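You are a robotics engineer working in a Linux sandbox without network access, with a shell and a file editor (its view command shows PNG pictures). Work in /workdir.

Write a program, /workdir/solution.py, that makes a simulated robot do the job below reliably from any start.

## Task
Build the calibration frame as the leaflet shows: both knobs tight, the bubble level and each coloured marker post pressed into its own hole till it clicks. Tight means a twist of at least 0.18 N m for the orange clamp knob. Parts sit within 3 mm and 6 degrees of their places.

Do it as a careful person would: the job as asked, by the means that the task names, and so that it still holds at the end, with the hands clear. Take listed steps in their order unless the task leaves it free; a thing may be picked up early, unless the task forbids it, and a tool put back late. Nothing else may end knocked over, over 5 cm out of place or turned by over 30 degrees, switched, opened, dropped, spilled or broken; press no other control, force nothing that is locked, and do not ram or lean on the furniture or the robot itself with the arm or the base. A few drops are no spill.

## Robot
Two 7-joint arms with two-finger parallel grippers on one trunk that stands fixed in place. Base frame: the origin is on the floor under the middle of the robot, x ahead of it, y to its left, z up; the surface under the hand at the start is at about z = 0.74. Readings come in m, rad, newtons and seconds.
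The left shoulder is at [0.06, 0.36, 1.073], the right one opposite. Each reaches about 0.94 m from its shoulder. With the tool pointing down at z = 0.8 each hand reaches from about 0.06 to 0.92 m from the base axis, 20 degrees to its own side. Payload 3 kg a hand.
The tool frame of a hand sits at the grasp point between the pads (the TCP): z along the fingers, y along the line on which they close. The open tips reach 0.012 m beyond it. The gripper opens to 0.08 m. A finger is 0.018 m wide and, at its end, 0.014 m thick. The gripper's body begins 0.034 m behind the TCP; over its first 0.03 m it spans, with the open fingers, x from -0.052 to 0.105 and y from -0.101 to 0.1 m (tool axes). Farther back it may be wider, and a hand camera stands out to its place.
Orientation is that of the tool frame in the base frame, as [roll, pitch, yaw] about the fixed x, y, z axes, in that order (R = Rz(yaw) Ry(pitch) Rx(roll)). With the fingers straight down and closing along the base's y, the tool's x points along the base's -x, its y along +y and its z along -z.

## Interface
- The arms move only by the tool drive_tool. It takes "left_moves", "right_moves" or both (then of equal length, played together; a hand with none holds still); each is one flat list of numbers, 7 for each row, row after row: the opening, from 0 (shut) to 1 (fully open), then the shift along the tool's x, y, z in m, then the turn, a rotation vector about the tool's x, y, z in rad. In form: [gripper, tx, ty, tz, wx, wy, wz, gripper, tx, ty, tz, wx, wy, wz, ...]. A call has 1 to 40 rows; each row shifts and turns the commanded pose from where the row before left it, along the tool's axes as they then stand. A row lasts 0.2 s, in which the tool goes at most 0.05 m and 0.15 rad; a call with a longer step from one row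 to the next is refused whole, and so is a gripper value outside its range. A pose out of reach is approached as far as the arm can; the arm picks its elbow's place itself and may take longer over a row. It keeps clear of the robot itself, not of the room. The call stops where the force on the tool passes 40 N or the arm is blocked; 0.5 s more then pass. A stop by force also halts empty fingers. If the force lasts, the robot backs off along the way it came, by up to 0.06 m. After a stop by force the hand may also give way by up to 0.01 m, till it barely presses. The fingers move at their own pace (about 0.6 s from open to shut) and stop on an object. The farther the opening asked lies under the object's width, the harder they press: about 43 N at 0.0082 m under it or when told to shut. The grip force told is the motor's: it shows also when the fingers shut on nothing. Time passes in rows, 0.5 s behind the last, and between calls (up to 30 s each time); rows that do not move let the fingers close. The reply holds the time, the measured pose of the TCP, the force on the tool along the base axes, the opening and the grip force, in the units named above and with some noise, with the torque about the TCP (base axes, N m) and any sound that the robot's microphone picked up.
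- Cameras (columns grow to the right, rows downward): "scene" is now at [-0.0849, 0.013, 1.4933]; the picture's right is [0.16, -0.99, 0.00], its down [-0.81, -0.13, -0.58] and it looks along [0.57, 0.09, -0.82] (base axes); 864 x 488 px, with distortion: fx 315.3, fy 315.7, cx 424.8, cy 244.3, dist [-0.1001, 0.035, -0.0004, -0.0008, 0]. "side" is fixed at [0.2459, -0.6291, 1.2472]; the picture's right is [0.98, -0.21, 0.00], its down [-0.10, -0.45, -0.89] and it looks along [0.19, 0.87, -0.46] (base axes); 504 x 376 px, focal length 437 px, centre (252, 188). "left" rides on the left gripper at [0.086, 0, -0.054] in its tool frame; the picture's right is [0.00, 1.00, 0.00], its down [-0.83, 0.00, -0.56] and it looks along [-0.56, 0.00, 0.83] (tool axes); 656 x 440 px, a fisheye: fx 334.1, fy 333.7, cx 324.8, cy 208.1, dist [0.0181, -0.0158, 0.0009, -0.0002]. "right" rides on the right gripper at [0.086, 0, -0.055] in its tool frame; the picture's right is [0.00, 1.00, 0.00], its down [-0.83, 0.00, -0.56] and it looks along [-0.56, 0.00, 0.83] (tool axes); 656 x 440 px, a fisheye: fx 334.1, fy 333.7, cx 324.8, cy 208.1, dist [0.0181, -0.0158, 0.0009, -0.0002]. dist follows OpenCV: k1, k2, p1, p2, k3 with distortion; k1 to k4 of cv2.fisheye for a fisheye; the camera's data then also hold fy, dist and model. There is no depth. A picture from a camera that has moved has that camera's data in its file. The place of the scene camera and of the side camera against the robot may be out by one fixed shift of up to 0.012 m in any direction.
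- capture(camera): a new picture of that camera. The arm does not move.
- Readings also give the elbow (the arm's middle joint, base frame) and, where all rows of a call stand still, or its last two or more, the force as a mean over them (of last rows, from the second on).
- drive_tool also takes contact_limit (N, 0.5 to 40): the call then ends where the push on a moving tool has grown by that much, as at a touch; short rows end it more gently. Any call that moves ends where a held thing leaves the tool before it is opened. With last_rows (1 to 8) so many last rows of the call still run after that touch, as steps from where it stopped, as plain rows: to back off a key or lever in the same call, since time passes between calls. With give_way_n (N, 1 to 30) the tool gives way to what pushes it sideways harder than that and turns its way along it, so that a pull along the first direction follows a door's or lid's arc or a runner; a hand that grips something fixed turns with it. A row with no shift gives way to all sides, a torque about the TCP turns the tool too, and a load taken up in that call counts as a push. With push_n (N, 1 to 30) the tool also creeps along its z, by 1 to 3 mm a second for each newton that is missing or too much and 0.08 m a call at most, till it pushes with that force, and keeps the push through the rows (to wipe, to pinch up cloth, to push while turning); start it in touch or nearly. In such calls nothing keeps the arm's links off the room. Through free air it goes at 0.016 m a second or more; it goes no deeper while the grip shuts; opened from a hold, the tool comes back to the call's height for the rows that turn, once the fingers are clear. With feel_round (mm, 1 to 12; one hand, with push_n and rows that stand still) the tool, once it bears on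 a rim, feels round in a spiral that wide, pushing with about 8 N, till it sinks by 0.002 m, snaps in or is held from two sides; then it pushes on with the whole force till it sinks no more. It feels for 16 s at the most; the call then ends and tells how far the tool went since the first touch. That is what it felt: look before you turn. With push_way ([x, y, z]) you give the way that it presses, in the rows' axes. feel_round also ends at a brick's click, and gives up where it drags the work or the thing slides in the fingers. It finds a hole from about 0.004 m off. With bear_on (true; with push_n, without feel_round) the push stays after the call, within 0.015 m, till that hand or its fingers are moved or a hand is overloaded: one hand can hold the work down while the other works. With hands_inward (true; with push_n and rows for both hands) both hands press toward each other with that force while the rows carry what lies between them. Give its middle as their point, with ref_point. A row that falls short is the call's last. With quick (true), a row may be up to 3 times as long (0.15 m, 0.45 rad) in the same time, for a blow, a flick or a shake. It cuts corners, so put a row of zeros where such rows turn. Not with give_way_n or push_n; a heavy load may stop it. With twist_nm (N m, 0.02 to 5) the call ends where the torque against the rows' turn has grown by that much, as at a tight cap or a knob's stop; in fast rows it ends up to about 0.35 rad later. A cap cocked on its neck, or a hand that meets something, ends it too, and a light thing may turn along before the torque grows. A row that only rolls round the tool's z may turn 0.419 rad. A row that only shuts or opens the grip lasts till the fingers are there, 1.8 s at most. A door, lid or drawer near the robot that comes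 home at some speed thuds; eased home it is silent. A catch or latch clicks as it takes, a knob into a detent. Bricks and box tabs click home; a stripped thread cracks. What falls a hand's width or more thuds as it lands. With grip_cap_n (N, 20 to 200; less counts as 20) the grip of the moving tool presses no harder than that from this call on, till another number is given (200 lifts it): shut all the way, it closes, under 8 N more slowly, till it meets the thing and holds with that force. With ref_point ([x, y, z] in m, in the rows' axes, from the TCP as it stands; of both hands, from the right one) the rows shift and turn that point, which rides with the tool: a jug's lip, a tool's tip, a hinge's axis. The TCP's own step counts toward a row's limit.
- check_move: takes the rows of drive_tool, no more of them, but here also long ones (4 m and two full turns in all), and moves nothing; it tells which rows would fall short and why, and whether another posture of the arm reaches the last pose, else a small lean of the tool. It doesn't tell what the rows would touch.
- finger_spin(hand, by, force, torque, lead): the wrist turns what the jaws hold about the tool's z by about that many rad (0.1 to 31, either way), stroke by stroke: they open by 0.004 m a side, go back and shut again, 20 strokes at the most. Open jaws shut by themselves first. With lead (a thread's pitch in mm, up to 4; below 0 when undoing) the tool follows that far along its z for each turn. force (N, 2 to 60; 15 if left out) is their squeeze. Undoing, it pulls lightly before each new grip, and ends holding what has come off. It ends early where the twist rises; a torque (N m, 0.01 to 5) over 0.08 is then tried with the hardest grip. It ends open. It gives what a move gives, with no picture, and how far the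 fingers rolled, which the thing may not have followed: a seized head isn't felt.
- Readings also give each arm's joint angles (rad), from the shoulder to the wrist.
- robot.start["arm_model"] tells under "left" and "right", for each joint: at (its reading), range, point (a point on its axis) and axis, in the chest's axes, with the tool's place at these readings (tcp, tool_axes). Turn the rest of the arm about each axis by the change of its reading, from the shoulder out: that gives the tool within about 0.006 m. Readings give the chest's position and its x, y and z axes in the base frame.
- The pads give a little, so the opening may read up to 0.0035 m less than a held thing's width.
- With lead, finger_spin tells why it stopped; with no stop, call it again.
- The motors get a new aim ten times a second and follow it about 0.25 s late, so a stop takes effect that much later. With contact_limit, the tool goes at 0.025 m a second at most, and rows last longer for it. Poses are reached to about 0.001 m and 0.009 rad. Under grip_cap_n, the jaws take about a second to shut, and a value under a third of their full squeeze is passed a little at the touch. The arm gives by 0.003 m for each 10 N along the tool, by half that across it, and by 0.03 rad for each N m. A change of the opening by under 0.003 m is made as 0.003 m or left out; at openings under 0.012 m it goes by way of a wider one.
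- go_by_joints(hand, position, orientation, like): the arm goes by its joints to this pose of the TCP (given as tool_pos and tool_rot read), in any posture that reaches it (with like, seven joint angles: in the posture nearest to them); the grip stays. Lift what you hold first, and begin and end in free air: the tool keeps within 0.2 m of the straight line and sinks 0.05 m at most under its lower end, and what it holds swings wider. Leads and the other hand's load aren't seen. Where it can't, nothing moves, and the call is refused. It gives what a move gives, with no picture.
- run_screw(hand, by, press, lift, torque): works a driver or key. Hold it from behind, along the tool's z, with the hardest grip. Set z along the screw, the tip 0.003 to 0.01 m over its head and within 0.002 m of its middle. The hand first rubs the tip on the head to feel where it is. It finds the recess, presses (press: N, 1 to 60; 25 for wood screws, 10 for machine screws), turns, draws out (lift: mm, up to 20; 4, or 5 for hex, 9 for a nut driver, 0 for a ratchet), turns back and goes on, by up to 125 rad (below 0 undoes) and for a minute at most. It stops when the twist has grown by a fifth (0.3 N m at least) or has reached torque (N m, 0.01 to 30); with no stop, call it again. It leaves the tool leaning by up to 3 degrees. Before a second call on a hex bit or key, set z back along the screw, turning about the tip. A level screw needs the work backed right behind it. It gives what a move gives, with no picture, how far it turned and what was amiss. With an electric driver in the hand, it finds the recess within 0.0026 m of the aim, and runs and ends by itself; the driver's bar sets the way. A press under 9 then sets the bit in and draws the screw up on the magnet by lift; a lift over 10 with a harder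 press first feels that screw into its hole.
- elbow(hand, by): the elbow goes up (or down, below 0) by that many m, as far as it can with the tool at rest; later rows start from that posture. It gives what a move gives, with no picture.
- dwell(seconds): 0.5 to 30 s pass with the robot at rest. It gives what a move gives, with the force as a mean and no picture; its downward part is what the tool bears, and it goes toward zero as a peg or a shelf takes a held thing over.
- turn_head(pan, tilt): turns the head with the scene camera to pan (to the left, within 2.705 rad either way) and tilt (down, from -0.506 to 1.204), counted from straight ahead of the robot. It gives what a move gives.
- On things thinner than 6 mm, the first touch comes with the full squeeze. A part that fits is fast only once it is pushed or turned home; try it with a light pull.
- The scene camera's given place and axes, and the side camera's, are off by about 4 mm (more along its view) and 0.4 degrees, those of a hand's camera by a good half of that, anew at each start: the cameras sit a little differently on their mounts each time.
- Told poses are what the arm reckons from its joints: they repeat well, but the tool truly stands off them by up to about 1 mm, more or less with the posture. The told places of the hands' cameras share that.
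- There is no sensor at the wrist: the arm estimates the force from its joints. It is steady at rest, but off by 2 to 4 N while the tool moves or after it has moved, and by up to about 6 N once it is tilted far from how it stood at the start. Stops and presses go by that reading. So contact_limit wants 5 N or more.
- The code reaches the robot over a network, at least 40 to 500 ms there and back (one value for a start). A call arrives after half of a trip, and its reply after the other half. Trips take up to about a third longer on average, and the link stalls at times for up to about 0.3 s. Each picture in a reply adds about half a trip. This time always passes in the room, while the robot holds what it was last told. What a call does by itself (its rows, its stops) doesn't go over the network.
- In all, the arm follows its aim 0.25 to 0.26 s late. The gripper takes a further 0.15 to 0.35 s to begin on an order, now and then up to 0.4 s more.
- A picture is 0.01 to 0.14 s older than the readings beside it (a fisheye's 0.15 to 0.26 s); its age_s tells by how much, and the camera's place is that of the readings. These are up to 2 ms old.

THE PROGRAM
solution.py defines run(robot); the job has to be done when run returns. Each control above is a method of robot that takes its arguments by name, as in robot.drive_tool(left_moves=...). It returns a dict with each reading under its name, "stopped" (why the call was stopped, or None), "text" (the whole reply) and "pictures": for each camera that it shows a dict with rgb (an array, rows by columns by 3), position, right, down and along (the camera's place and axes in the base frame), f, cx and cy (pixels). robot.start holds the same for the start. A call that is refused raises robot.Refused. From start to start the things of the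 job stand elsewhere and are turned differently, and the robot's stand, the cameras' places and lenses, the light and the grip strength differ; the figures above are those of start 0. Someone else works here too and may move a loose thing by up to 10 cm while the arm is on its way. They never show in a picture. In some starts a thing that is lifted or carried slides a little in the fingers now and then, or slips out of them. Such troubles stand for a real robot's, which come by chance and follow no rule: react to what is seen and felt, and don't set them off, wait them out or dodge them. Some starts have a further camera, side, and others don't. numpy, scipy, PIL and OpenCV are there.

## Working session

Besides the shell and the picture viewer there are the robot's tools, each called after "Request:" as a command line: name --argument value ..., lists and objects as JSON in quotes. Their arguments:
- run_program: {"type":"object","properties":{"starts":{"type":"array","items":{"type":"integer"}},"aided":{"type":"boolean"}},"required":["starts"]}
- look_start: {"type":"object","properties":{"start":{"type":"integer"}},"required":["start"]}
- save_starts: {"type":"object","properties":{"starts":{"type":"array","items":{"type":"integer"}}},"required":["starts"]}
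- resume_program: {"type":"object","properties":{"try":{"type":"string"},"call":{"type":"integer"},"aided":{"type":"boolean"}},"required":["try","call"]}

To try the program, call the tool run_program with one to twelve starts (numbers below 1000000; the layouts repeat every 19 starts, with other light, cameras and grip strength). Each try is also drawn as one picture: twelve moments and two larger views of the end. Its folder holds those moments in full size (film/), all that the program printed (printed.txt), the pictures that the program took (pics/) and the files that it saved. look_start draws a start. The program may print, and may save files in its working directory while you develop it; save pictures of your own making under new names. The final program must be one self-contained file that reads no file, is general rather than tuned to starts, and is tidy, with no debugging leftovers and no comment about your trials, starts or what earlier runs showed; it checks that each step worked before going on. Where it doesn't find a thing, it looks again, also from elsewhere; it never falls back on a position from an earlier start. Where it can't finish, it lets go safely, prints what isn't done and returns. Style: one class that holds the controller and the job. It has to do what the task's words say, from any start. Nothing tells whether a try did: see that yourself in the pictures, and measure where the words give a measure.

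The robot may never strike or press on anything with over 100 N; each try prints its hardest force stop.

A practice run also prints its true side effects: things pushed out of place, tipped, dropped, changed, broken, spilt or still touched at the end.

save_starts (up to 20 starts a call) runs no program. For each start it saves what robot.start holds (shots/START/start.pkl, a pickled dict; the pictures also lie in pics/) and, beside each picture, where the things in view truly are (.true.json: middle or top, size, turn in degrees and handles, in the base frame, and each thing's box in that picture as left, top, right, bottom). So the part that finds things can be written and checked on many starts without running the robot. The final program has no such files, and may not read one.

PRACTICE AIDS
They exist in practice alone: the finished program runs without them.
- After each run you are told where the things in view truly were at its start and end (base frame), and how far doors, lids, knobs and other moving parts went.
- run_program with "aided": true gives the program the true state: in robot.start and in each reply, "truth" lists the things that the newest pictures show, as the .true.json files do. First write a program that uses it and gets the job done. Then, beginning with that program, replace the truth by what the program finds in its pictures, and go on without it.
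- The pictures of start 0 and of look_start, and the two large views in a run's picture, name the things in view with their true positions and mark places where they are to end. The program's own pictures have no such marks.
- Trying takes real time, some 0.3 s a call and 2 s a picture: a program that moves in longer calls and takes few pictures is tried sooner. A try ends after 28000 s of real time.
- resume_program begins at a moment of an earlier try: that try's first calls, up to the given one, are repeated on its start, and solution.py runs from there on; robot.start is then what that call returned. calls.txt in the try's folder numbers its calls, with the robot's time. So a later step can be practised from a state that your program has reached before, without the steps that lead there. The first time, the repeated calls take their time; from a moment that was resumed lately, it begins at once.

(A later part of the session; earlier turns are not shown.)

```bash
cd /workdir; cat dev/c_plan.py
```

```text
# ---------------------------------------------------------------- grips

Grip = namedtuple("Grip", "tools width opening fits cost upright", defaults=[True])
Plan = namedtuple("Plan", "cost picker grip pick placer place")

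SPINS = np.arange(24) * np.pi / 12
TILTS = (0.0, 0.26, -0.26, 0.52, -0.44, 0.78)
STROKE_SPINS = 4
PLAY, WIDEST = 0.014, 0.08
NO_PLAN = Plan(np.inf, None, None, None, None, None)


def low_tools(x, floor, yaws, tilt):
    """Tool poses that pinch above x with the fingertips at the floor's height."""
    height = floor + 0.004 * np.cos(tilt) + 0.009 * abs(np.sin(tilt))
    return flat(x, 0, height, yaws) @ DOWN @ pose(turn=tilt * EY) @ pose(-0.008 * EZ)


def lying_grips(name):
    """A lying post is handed over by its collar. Its ball, ends and pin serve to lay it elsewhere."""
    length, level = POSTS[name][2], inverse(SHAPES[name].rests[0])
    places = [(0.0145, 0, 0.0146, play, TILTS, cost) for play, cost in ((PLAY, 0), (0.008, 1))]
    places += [(length - BALL, off, 2 * BALL, PLAY, TILTS, 1) for off in (0, -0.4, 0.4)]
    places += [(length / 2, np.pi / 2, length, min(PLAY, WIDEST - length), TILTS, 1.5)] * (length < WIDEST - 0.008)
    places += [(-0.001, off, 0.0056, 0.009, TILTS[:5], 4) for off in (0, -0.25, 0.25)]
    return [Grip(level @ low_tools(x, 0.0015, [yaw + flip], tilt), width, width + play,
                 x == 0.0145 and flip == tilt == 0, cost + abs(tilt), False)
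            for x, yaw, width, play, tilts, cost in places for flip in (0, np.pi) for tilt in tilts]


def upright_grips(name):
    """An upright post is held by its stem under the ball, or by the ball if the stem is too short."""
    ball_height = POSTS[name][2] - BALL
    height, width, tilts = ball_height - 0.021, 0.008, TILTS[:5]
    if by_ball(name):
        height, width, tilts = ball_height, 2 * BALL, TILTS[:1]
    return [Grip(flat(0, 0, height, SPINS) @ DOWN @ pose(turn=tilt * EY) @ pose(-0.0035 * EZ),
                 width, 2 * BALL + PLAY, True, 4 * abs(tilt)) for tilt in tilts]


@lru_cache(None)
def grips_of(name, upright=True):
    """The ways to hold a part; a grip's tool poses, in the part's frame, differ by spins of a round part."""
    if name in POSTS:
        return upright_grips(name) if upright else lying_grips(name)
    if name == "corner":
        return [Grip(low_tools(0, PLATE + 0.0018, [yaw], tilt), 0.037, 0.037 + PLAY, True, 8 * abs(tilt))
                for yaw in (-np.pi / 4, 3 * np.pi / 4) for tilt in TILTS[:4]]
    if name in ARMS:
        return [Grip(low_tools(x, PLATE + 0.0018, [yaw], tilt), 0.026, 0.026 + PLAY, x < 0.09 and tilt < 0.6, 3 * abs(tilt))
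                for x in (0.078, 0.125) for yaw in (0, np.pi) for tilt in TILTS]
    floor, width = (0.0135, 0.026) if name == "level" else (0.0025, WHEEL)
    return [Grip(low_tools(0, 0.0025 if tilt else floor, SPINS, tilt), width, width + PLAY, tilt == 0, abs(tilt))
            for tilt in TILTS]


# ---------------------------------------------------------------- reach and clearance

FINE = 0.0025
CLUTTER_HEIGHT = 0.08
SHOULDERS = {hand: np.array([0.06, 0.36 * SIDE[hand], 1.073]) for hand in HANDS}
PARKED = {hand: pose((0.3, 0.55 * SIDE[hand], 1.1)) @ DOWN for hand in HANDS}


def posture(hand, tools):
    """For tool poses: the distance from shoulder to wrist, the last joint's twist and the tool's heading."""
    along = tools[..., :3, 2]
    arm = tools[..., :3, 3] - 0.207 * along - SHOULDERS[hand]
    outward = arm * (1, 1, 0)
    outward = unit(outward - along * (outward * along).sum(-1, keepdims=True))
    twist = np.arctan2(*(-(outward * tools[..., :3, axis]).sum(-1) for axis in (1, 0)))
    twist = wrap(twist + SIDE[hand] * np.pi / 4)
    return norm(arm - 0.088 * outward), twist, twist + np.arctan2(arm[..., 1], arm[..., 0])


@lru_cache(None)
def hand_cloud(opening):
    fingers = [skin(solid, 0.007) for solid in finger_solids(opening)]
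    return np.vstack(fingers + [skin(solid, 0.02, 0.003) for solid in PALM + CAMERA])


def relief(scene, without=()):
    """Two height maps of what stands on the table: with a narrow and with a wide margin."""
    heights = np.kron(scene.clutter, np.full((2, 2), CLUTTER_HEIGHT)).astype(np.float32)
    for name, frame in scene.poses.items():
        if name not in without:
            points = carry(frame, cloud(name))
            np.maximum.at(heights, cell_of(points, FINE), (points[:, 2] - TABLE).astype(np.float32))
    return [TABLE + cv2.dilate(heights + np.float32(above) * (heights > 0), cv2.getStructuringElement(shape, (size, size)))
            for shape, size, above in ((cv2.MORPH_RECT, 3, 0.001), (cv2.MORPH_ELLIPSE, 11, 0.006))]


def intrusion(heights, frames, points):
    """How deep the points of each frame reach into the height map."""
    points = carry(frames, points)
    return (heights[cell_of(points, FINE)] - points[..., 2]).max(-1)


def effort(scene, maps, hand, tools, opening, watched=None):
    """What speaks against each tool pose; infinite where the hand can't get there."""
    stretch, twist, _ = posture(hand, tools)
    cost = 2 * ramp(stretch, 0.66, 0.708) + (twist / 2.6) ** 4 + ramp(-SIDE[hand] * tools[:, 1, 3], 0, 0.3)
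    cost[(np.abs(stretch - 0.504) > 0.204) | (np.abs(twist) > 2.6)] = np.inf
    for heights, penalty in zip(maps, (np.inf, 1.5)):
        possible = np.flatnonzero(np.isfinite(cost))
        cost[possible[intrusion(heights, tools[possible], hand_cloud(opening)) > 0]] += penalty
    if watched is not None:
        sight = watched + np.linspace(0.1, 1, 20)[:, None, None] * (carry(tools, (0.086, 0, -0.075)) - watched)
        cost += (maps[1][cell_of(sight, FINE)] > sight[..., 2]).any(0)
    for tried_hand, tried in scene.failures:
        if tried_hand == hand:
            cost += 3 * ((norm(tools[:, :3, 3] - tried[:3, 3]) < 0.02) & (norm(tools[:, :3, 0] - tried[:3, 0]) < 0.4))
    return cost


def best_tool(scene, maps, hand, name, frame, grip, sweep=0):
    """The cost and the best spin of a grip on a part at this pose, with room to turn by so many spins."""
    watched = carry(frame, 0.02 * EZ if name in POSTS else middle_of(name) + 0.01 * EZ)
    costs = effort(scene, maps, hand, frame @ grip.tools, grip.opening, watched)
    costs = np.mean([np.roll(costs, k) for k in range(sweep + 1)], 0)
    return costs.min(), grip.tools[costs.argmin()]


# ---------------------------------------------------------------- plans

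def cheapest(plans):
    return min([NO_PLAN, *plans], key=lambda plan: plan.cost)


def picks_of(scene, name, fitting=False):
    """The feasible ways to take a part from where it is, as (cost, hand, grip, tool)."""
    frame, maps = scene.poses[name], relief(scene, [name])
    for grip, hand in product(grips_of(name, is_upright(frame)), HANDS):
        if grip.fits or not fitting:
            cost, tool = best_tool(scene, maps, hand, name, frame, grip)
            if np.isfinite(cost):
                yield cost + grip.cost, hand, grip, tool


def turns_over(grip):
    """Whether a post held like this can be passed to the other hand."""
    return grip.fits and (not grip.upright or grip.cost == 0)


def plan_carry(scene, name, picks, goal, without=(), sweep=0):
    """The best way to bring a part to the goal; a post changes hands if it has to stand up or lie down."""
    maps, plans = relief(scene, [name, *without]), []
    for pick_cost, picker, grip, pick in picks:
        placer, final = picker, grip
        if is_upright(goal) != grip.upright:
            placer, final = OTHER[picker], grips_of(name, not grip.upright)[0]
        if final is grip or turns_over(grip):
            cost, place = best_tool(scene, maps, placer, name, goal, final, sweep)
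            plans.append(Plan(pick_cost + cost, picker, grip, pick, placer, place))
    return cheapest(plans)


def plan_meeting(scene, name, tools):
    """A pose for a part at which the hands, with these tool poses in its frame, lean towards each other."""
    left, right = (tools[hand][:3, 2] for hand in HANDS)
    across, up, maps = unit(right - left), -unit(left + right), relief(scene, [name])
    places = grid(np.arange(0.42, 0.68, 0.03), np.arange(-0.15, 0.25, 0.03), TABLE + np.arange(0.09, 0.24, 0.02))
    frames = flat(*places.T) @ pose(turn=np.stack([np.cross(across, up), across, up]))
    others = {other: frame for other, frame in scene.poses.items() if other != name}
    costs = 12 * places[:, 2] + 6 * ramp(scene.depth[cell_of(places)], 0.15, 0.03) + 2 * np.abs(places[:, 1])
    costs += 1.5 * ramp(distances(others)[cell_of(places)], 0.07, 0)
    costs += sum(effort(scene, maps, hand, moved(frames @ tools[hand], -0.015 * EZ), 0.04) for hand in HANDS)
    if np.isinf(costs.min()):
        raise RuntimeError(f"there is no room to pass the {name} from hand to hand")
    return frames[costs.argmin()]


def plan_fit(scene, name, picks=None):
    """The best way to bring a part straight to its seat."""
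    picks = picks_of(scene, name, fitting=True) if picks is None else picks
    seat = scene.poses[base_of(name)] @ seat_of(name)
    return plan_carry(scene, name, picks, seat, ("corner", KNOBS.get(name)), STROKE_SPINS * (name in KNOBS))


def with_pose(scene, poses):
    return changed(scene, poses=scene.poses | poses)


def best_apart(states, costs, count, apart):
    """The cheapest (x, y, yaw) states that are not close to each other."""
    for _ in range(count):
        if np.isfinite(costs.min()):
            state = states[costs.argmin()]
            near = norm(states[:, :2] - state[:2]) + 0.15 * np.abs(wrap(states[:, 2] - state[2])) < apart
            yield costs.min(), state
            costs = np.where(near, np.inf, costs)


def plan_aside(scene, name, picks):
    """A free place on the table from which a part can be fitted, and the way to lay it there."""
    rest, whole = SHAPES[name].rests[0], assembled(scene.site)
    others = {other: frame for other, frame in scene.poses.items() if other != name}
    room = np.minimum.reduce([distances(others), distances(whole), scene.depth - 0.02,
                              CELL * distance_transform_edt(scene.clutter == 0)])
    states = grid(np.arange(0.3, 0.85, 0.02), np.arange(-0.5, 0.6, 0.02), SPINS[::3 if name in (*ARMS, *POSTS) else 24])
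    frames = flat(states[:, 0], states[:, 1], TABLE, states[:, 2]) @ rest
    free, middles = room[cell_of(carry(frames, cloud(name, 0.03)))].min(1), carry(frames, middle_of(name))
    tall = distances(others | whole, 0.05)[cell_of(middles)]
    costs = np.where(free < 0.025, np.inf, 3 * ramp(free, 0.06, 0.025) + 2 * ramp(tall, 0.13, 0.05) + strain(middles))
    costs += 2 * norm(middles - scene.poses[name][:3, 3])
    options, built = [(NO_PLAN, None)], {part: whole[part] for part in ("corner", *PARTS[:PARTS.index(name)])}
    for cost, (x, y, yaw) in best_apart(states, costs, 24, 0.07):
        spot = flat(x, y, TABLE, yaw) @ rest
        plan = plan_carry(scene, name, picks, spot)
        if np.isfinite(plan.cost):
            onward = min(plan_fit(with_pose(scene, built | {name: spot}), name).cost, 20)
            options.append((plan._replace(cost=cost + plan.cost + onward), spot))
    return min(options, key=lambda option: option[0].cost)


def strain(points):
    """How hard it is for the farther of the two hands to get to the points."""
    farther = np.max([norm((points - shoulder)[..., :2]) for shoulder in SHOULDERS.values()], 0)
    return np.square(ramp(farther, 0.62, 1.02)) * 4


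def plan_tightening(scene):
    """One hand holds the long arm's end while the other turns the knobs: (cost, holder, hold, tools by knob)."""
    options, arm = [(np.inf, None, None, None)], scene.poses["long arm"]
    holds = np.vstack([low_tools(0.228, PLATE + 0.0018, [yaw], tilt)
                       for yaw, tilt in ((0, 0.44), (0, 0.7), (np.pi, -0.26), (np.pi, -0.44), (0, -0.44), (np.pi, 0.7))])
    maps, share = relief(scene, ("corner", *ARMS, *KNOBS)), np.linspace(0, 1, 20)[:, None]
    for holder in HANDS:
        turner = OTHER[holder]
        turns = {knob: best_tool(scene, maps, turner, knob, scene.poses[knob], grips_of(knob)[0], STROKE_SPINS)
                 for knob in KNOBS}
        lanes = cKDTree(np.vstack([(1 - share) * scene.poses[knob][:2, 3] + share * end[:2] for knob in KNOBS
                                   for end in (SHOULDERS[turner], PARKED[turner][:2, 3])]))
        for hold, cost in zip(holds, effort(scene, maps, holder, arm @ holds, 2 * BAR_HALF + PLAY)):
            forearm = (1 - share) * carry(arm @ hold, -0.22 * EZ) + share * SHOULDERS[holder]
            gap = min(lanes.query(carry(arm @ hold, hand_cloud(0.04))[::3, :2])[0].min() - 0.12,
                      lanes.query(forearm[:, :2])[0].min() - 0.17)
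            if gap > 0:
                cost += 2 * ramp(gap, 0.02, 0) + sum(turn[0] for turn in turns.values())
                options.append((cost, holder, hold, {knob: turn[1] for knob, turn in turns.items()}))
    return min(options, key=lambda option: option[0])


@lru_cache(None)
def footprint(name):
    """Points in the corner's frame that must be clear of this part before it is its turn."""
    earlier = assembled(SAME, [arm for arm in ARMS if PARTS.index(arm) < PARTS.index(name)])
    points = [carry(frame, cloud(part, 0.02)) for part, frame in earlier.items()]
    jaws = grid((0.07, 0.085, 0.228), (-0.04, -0.027, 0.027, 0.04), [0])
    points += [carry(earlier[arm], jaws[jaws[:, 0] < ARMS[arm][0]]) for arm in ARMS if arm in earlier]
    return np.unique(np.round(np.vstack(points) * (1, 1, 0), 3), axis=0)


def in_the_way(scene, name, sites, margin):
    """Whether a loose part lies where the frame is to be, for each of these poses of the corner."""
    return distances({name: scene.poses[name]})[cell_of(carry(sites, footprint(name)))].min(-1) < margin


def site_cost(scene, site):
    """What it takes to build the frame with the corner at this pose, step by step."""
    cost, whole = 0.0, assembled(site)
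    gone = {name: pose((2, 2, TABLE)) for name in PARTS if in_the_way(scene, name, site, 0.018)}
    if site is not scene.poses["corner"]:
        cost += plan_carry(with_pose(scene, gone), "corner", picks_of(scene, "corner"), site).cost
    scene = with_pose(scene, gone | {"corner": site})
    for name in PARTS:
        if np.isinf(cost):
            break
        step = plan_fit(scene, name).cost
        if np.isinf(step):
            step = plan_fit(scene, name, [(4, hand, grips_of(name)[0], None) for hand in HANDS]).cost
            if name not in gone:
                step += 6 * (name in POSTS and is_upright(scene.poses[name])) + 6 * (not any(picks_of(scene, name)))
        scene = with_pose(scene, {name: whole[name]})
        cost += step + (plan_tightening(scene)[0] if name == "second knob" else 0)
    return cost


def plan_site(scene):
    """Where to put the corner piece so that the frame can be built with the least trouble."""
    corner = scene.poses["corner"]
    states = np.vstack([[*corner[:2, 3], yaw_of(corner)], grid(np.arange(0.32, 0.8, 0.015), np.arange(-0.15, 0.45, 0.015), SPINS)])
    sites = flat(states[:, 0], states[:, 1], TABLE, states[:, 2])
    fixed = {name: frame for name, frame in scene.poses.items() if name in (*LEAFLETS, "rack")}
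    room = np.minimum.reduce([distances(fixed), scene.depth - 0.01, CELL * distance_transform_edt(scene.clutter == 0)])
    work = carry(sites, np.array([frame[:3, 3] for name, frame in assembled(SAME).items() if name not in ARMS]))
    costs = strain(work).sum(1) / 2 + ramp(distances(scene.poses, 0.07)[cell_of(work)], 0.13, 0.06).sum(1)
    costs += 3 * ramp(np.abs(np.cos(states[:, 2])), 0.6, 1) + 3 * norm(states[:, :2] - corner[:2, 3])
    costs[room[cell_of(carry(sites, footprint("level")))].min(1) < 0.02] = np.inf
    keep = np.isfinite(costs)
    for name in PARTS:
        costs[keep] += 4 * in_the_way(scene, name, sites[keep], 0.018)
    costs[0] -= 1
    best = (np.inf, None)
    for rank, (_, (x, y, yaw)) in enumerate(best_apart(states, costs, 60, 0.045)):
        if rank >= 12 and np.isfinite(best[0]):
            break
        site = corner if (x, y) == tuple(corner[:2, 3]) else flat(x, y, TABLE, yaw)
        best = min(best, (site_cost(scene, site) + 3 * norm(site[:3, 3] - corner[:3, 3]), site), key=lambda entry: entry[0])
    return best
```

```bash
cd /workdir; sed -n 1,290p dev/d_robot.py
```

```text
# ---------------------------------------------------------------- the controller and the job

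HOVER = 0.05
STILL = np.zeros(6)
STROKE, FIRST_STROKES = STROKE_SPINS * SPINS[1], 8
LOOSE = WHEEL + 0.008
SETBACKS = 8
VIEWPOINTS = ((0.44, 0.40, 0.28, 0.0), (0.56, 0.25, 0.24, 0.0), (0.58, 0.32, 0.28, -1.5),
              (0.56, 0.05, 0.26, 1.1), (0.42, 0.02, 0.29, 0.0))


def glide(hand, start, goal, stride):
    """Tool poses from start to goal along a straight line, turning the way that the wrist can."""
    swing = posture(hand, goal)[2] - posture(hand, start)[2]
    lean, shift = turn_of(inverse(start) @ flat(0, 0, 0, -swing) @ goal), goal[:3, 3] - start[:3, 3]
    count = int(max(norm(shift) / stride, (abs(swing) + norm(lean)) / 0.13)) + 1
    return np.array([pose(start[:3, 3] + t * shift, (flat(0, 0, 0, t * swing) @ start @ pose(turn=t * lean))[:3, :3])
                     for t in np.linspace(0, 1, count + 1)])


def gap_between(first, second):
    """How far two poses are apart, with a turn counted at a finger's length."""
    return norm(first[:3, 3] - second[:3, 3]) + 0.04 * norm(turn_of(inverse(first) @ second))


def entry_height(name):
    """How far above its seat a part first meets what it is fitted to."""
    if name in ARMS or name in KNOBS:
        return STUD_TOP - (PLATE if name in ARMS else BAR_TOP)
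    return PIN if name in POSTS else SOCKET_TOP - PLATE


class FrameBuilder:
    """Moves the robot and does the job. A setback is raised as a RuntimeError and leads to a fresh look."""

    def __init__(self, robot):
        self.robot, self.reading = robot, robot.start
        self.openings = dict.fromkeys(HANDS, WIDEST)
        self.fixes, self.table_colours = {}, {}
        self.scene = self.load = None
        self.snapped = False
        self.placed, self.tight = set(), []
        self.surveys = 0

    # ------------------------------------------------------------ moving

    def tool(self, hand):
        axes = Rotation.from_euler("xyz", self.reading[f"{hand}_tool_rot"]).as_matrix()
        return pose(self.reading[f"{hand}_tool_pos"], axes)

    def height(self, hand):
        return self.reading[f"{hand}_tool_pos"][2]

    def holds(self, hand, width):
        return max(width - 0.005, 0.0015) < self.reading[f"{hand}_opening"] < width + 0.0025

    def play(self, hand, rows, **options):
        """Plays rows of opening, shift and turn; tells whether they were stopped."""
        for first in range(0, len(rows), 40):
            moves = np.array(rows[first:first + 40]) / (WIDEST, 1, 1, 1, 1, 1, 1)
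            self.reading = self.robot.drive_tool(**{f"{hand}_moves": moves.ravel().tolist()}, **options)
            self.snapped |= any(sound in str(self.reading.get("heard")) for sound in ("snap", "click"))
            load = self.load
            if load and (self.reading[f"{load.hand}_opening"] < max(min(load.grip.width, 0.012) - 0.005, 0.0015)
                         or load.hand == hand and "left the tool" in str(self.reading["stopped"])):
                self.load = None
                raise RuntimeError(f"the {load.name} slipped out of the fingers")
            if self.reading["stopped"]:
                return True
        return False

    def drive(self, hand, steps, **options):
        return self.play(hand, [(self.openings[hand], *step) for step in steps], **options)

    def jaws(self, hand, opening):
        self.openings[hand] = opening
        self.drive(hand, [STILL])

    def nudge(self, hand, shift, stride=0.04, **options):
        """Shifts the commanded pose along the base's axes."""
        count = int(norm(shift) / stride) + 1
        return self.drive(hand, [(*(shift @ self.tool(hand)[:3, :3] / count), 0, 0, 0)] * count, **options)

    def fail(self, hand, tool, reason):
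        """Notes a tool pose that did not work, so that the next plan takes another."""
        if self.scene:
            self.scene.failures.append((hand, tool))
        raise RuntimeError(reason)

    def move(self, hand, goal, stride=0.04):
        if gap_between(self.tool(hand), goal) > 0.0005:
            path = glide(hand, self.tool(hand), goal, stride)
            if self.drive(hand, [(*step[:3, 3], *turn_of(step)) for step in inverse(path[:-1]) @ path[1:]]):
                if gap_between(self.tool(hand), goal) > 0.03:
                    self.fail(hand, goal, f"the {hand} hand was stopped on its way")

    def settle(self, hand, goal):
        """Goes to a pose close by and corrects what is left over."""
        for _ in range(3):
            self.move(hand, goal, 0.02)
        if gap_between(self.tool(hand), goal) > 0.004:
            self.fail(hand, goal, f"the {hand} hand falls short of its aim")

    def travel(self, hand, goal, opening=None, descend=True):
        """Goes to a pose over everything that lies between, no higher than that needs."""
        start, load, points = self.tool(hand), self.load, hand_cloud(max(self.openings[hand], opening or 0, 0.04))
        if load and load.hand == hand:
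            points = np.vstack([points, carry(load.frame, cloud(load.name, 0.01))])
        path = glide(hand, start, goal, 0.01)
        level = (path[:, 2, 3] + intrusion(relief(self.scene, [load and load.name])[1], path, points)).max() + 0.01
        up, over = (moved(end, max(level - end[2, 3], 0) * EZ) for end in (start, goal))
        self.move(hand, up, 0.02)
        self.openings[hand] = opening or self.openings[hand]
        self.move(hand, over)
        if descend:
            self.move(hand, goal, 0.02)

    def park(self, hand):
        if gap_between(self.tool(hand), PARKED[hand]) > 0.03:
            self.travel(hand, PARKED[hand], WIDEST)
            self.raise_elbow(hand)

    def raise_elbow(self, hand):
        with suppress(self.robot.Refused):
            self.reading = self.robot.elbow(hand=hand, by=0.15)

    def lower(self, hand, height, stride=0.002):
        """Feels its way down to a height; tells how far above it the tool has come to rest."""
        for _ in range(5):
            before = self.height(hand)
            if before - height < 0.0005:
                break
            self.nudge(hand, (height - before) * EZ, stride, contact_limit=6)
            if before - self.height(hand) < 0.001:
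                break
        return self.height(hand) - height

    def press(self, hand, most):
        """Presses down step by step until a snap is heard or the force is reached, then eases off."""
        resting, start, total = self.reading[f"{hand}_ft_force"][2], self.height(hand), 0.0
        while not self.snapped and total < 0.016 and self.reading[f"{hand}_ft_force"][2] - resting < most:
            total += 0.0015
            if self.nudge(hand, -0.0015 * EZ):
                return
        self.nudge(hand, (total - (start - self.height(hand))) * EZ, 0.004)

    # ------------------------------------------------------------ looking

    def look(self, hand, table=None):
        self.reading = self.robot.dwell(seconds=0.5)
        picture = self.robot.capture(camera=hand)["pictures"][hand]
        blockers = [(self.tool(seen), (PALM[:2] if seen == hand else PALM + CAMERA)
                     + finger_solids(self.reading[f"{seen}_opening"])) for seen in HANDS]
        return changed(make_view(picture, self.fixes.get(hand, SAME), blockers, table), tool=self.tool(hand))

    def survey(self):
        """Looks over the whole table with both hands, from other places each time."""
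        views, old = {hand: [] for hand in HANDS}, self.scene
        for hand in HANDS:
            self.move(hand, moved(self.tool(hand), max(1.1 - self.height(hand), 0) * EZ))
        for hand in HANDS:
            self.move(hand, PARKED[hand])
        for hand in HANDS:
            for x, y, height, yaw in VIEWPOINTS:
                x, yaw = x + (0, 0.05, -0.05)[self.surveys % 3], yaw + (0, 0.4, -0.4)[self.surveys % 3]
                self.move(hand, flat(x, SIDE[hand] * y, TABLE + height, SIDE[hand] * yaw) @ DOWN)
                views[hand].append(self.look(hand))
            self.move(hand, PARKED[hand])
            self.raise_elbow(hand)
            self.table_colours[hand] = np.median([view.table for view in views[hand]], 0)
        self.surveys += 1
        scene = take_stock(sum(views.values(), []), self.placed)
        landmarks = {name: frame for name, frame in scene.poses.items() if name not in (*LEAFLETS, *POSTS)}
        if not self.fixes and len(landmarks) > 2:
            self.fixes = {hand: calibrate(views[hand], landmarks) for hand in HANDS}
            scene = take_stock(sum(views.values(), []), self.placed)
        self.scene = changed(scene, failures=old.failures if old else [], site=None)
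        self.tight = [knob for knob in self.tight if knob in scene.fitted]
        self.update({})

    def update(self, poses):
        """Takes new poses over; what is fitted keeps to its seat."""
        self.scene.poses.update(poses)
        for name in self.scene.fitted:
            if name not in ARMS:
                self.scene.poses[name] = self.scene.poses[base_of(name)] @ seat_of(name)

    def locate(self, hand, name):
        """Finds a loose part where it is expected or nearby, if need be from higher up."""
        expected = self.scene.poses[name]
        others = {other: frame for other, frame in self.scene.poses.items() if other != name}
        near = CELLS[(norm(CELLS - carry(expected, middle_of(name))) < 0.22) & (self.scene.depth.ravel() > 0)]
        for rise in (0, 0.13):
            self.move(hand, moved(self.tool(hand), rise * EZ))
            views = [self.look(hand)]
            score, frame = best_fit(views, name, [expected], others)
            if score < 0.58:
                score, frame = best_fit(views, name, [expected, *search(masked(views, others), name, near)], others)
            if score > (EXPECTED if gap_between(frame, expected) < 0.004 else FOUND):
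                return self.update({name: frame})
        raise RuntimeError(f"the {name} is not where it was")

    def track(self, view, names):
        """Refines where these parts of the frame are, moving them as one."""
        parts = {name: self.scene.poses[name] for name in names}
        best = (0, None)
        for shift in (0 * EZ, *0.006 * spokes(6)):
            if best[0] < 0.6:
                start = {name: moved(frame, shift) for name, frame in parts.items()}
                best = max(best, fit([view], start, self.scene.poses, trust=0.3), key=lambda entry: entry[0])
        if best[0] < 0.37:
            raise RuntimeError("the frame is not where it was")
        self.update(best[1])

    def measure_load(self, views, play=(0.0008, 0.0015, 0.03)):
        """Finds the held part in the fingers; tells how far it has moved there, or None if it doesn't show."""
        load, tool = self.load, self.tool(self.load.hand)
        score, frame = find_held(views, load.name, tool, tool @ load.frame, play)
        if score < 0.18:
            return None
        self.update({load.name: frame})
        load.frame, before = inverse(tool) @ frame, load.frame
        return gap_between(load.frame, before)

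    # ------------------------------------------------------------ taking and putting down

    def close_on(self, hand, tool, grip):
        """Comes down from above a grip's tool pose and shuts the jaws."""
        self.settle(hand, moved(tool, HOVER * EZ))
        if self.lower(hand, tool[2, 3], 0.005) > 0.002:
            self.fail(hand, tool, f"the {hand} fingers met something on their way down")
        self.move(hand, moved(tool, (self.height(hand) - tool[2, 3]) * EZ))
        self.jaws(hand, 0)
        if not self.holds(hand, grip.width):
            self.fail(hand, tool, f"the {hand} jaws did not shut on the part as planned")

    def take(self, name, plan):
        """Picks a part up for the hand that will place it. False if it has been moved and needs a new plan."""
        if not self.load:
            hand, expected = plan.picker, self.scene.poses[name] @ plan.pick
            self.park(OTHER[hand])
            self.travel(hand, moved(expected, HOVER * EZ), plan.grip.opening)
            self.locate(hand, name)
            tool = self.scene.poses[name] @ plan.pick
            if gap_between(tool, expected) > 0.006:
                return False
            self.close_on(hand, tool, plan.grip)
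            self.load = SimpleNamespace(name=name, hand=hand, grip=plan.grip, frame=inverse(plan.pick))
            self.nudge(hand, 0.015 * EZ, 0.005)
        if plan.placer != self.load.hand:
            self.hand_over()
        self.load.frame = self.load.frame @ flat(0, 0, 0, yaw_of(inverse(plan.place @ self.load.frame)))
        return True

    def present(self, taker, hold, opening):
        """Holds a post out to the other hand until it shows as planned; gives that hand's tool pose on it."""
        load, giver = self.load, self.load.hand
        for _ in range(3):
            meeting = plan_meeting(self.scene, load.name, {giver: inverse(load.frame), taker: hold})
            self.travel(giver, meeting @ inverse(load.frame))
            self.travel(taker, meeting @ hold @ pose(-0.12 * EZ), opening)
            self.settle(taker, meeting @ hold @ pose(-HOVER * EZ))
            views = [self.look(hand, self.table_colours[hand]) for hand in HANDS]
            change = self.measure_load(views, (0.001, 0.002, 0.12))
            if change is None:
                break
            if change < 0.014:
                return self.tool(giver) @ load.frame @ hold
            self.move(taker, self.tool(taker) @ pose(-0.09 * EZ), 0.02)
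        raise RuntimeError(f"the {load.name} is not held as it should be")

    def hand_over(self):
        """Passes a post on: one hand has it by the collar, the other from the ball's end."""
        load, giver = self.load, self.load.hand
        taker, grip = OTHER[giver], grips_of(load.name, not load.grip.upright)[0]
        hold = grip.tools[len(grip.tools) // 2]
        if load.grip.upright:
            load.frame = inverse(load.grip.tools[len(SPINS) // 2])
        try:
            tool = self.present(taker, hold, grip.opening)
            self.settle(taker, tool @ pose(-HOVER * EZ))
            self.move(taker, tool, 0.008)
            self.settle(taker, tool)
            self.jaws(taker, 0)
            if not self.holds(taker, grip.width):
                self.fail(taker, tool, f"the {taker} hand missed the {load.name}")
            self.load = SimpleNamespace(name=load.name, hand=taker, grip=grip, frame=inverse(hold))
            self.jaws(giver, load.grip.opening)
```

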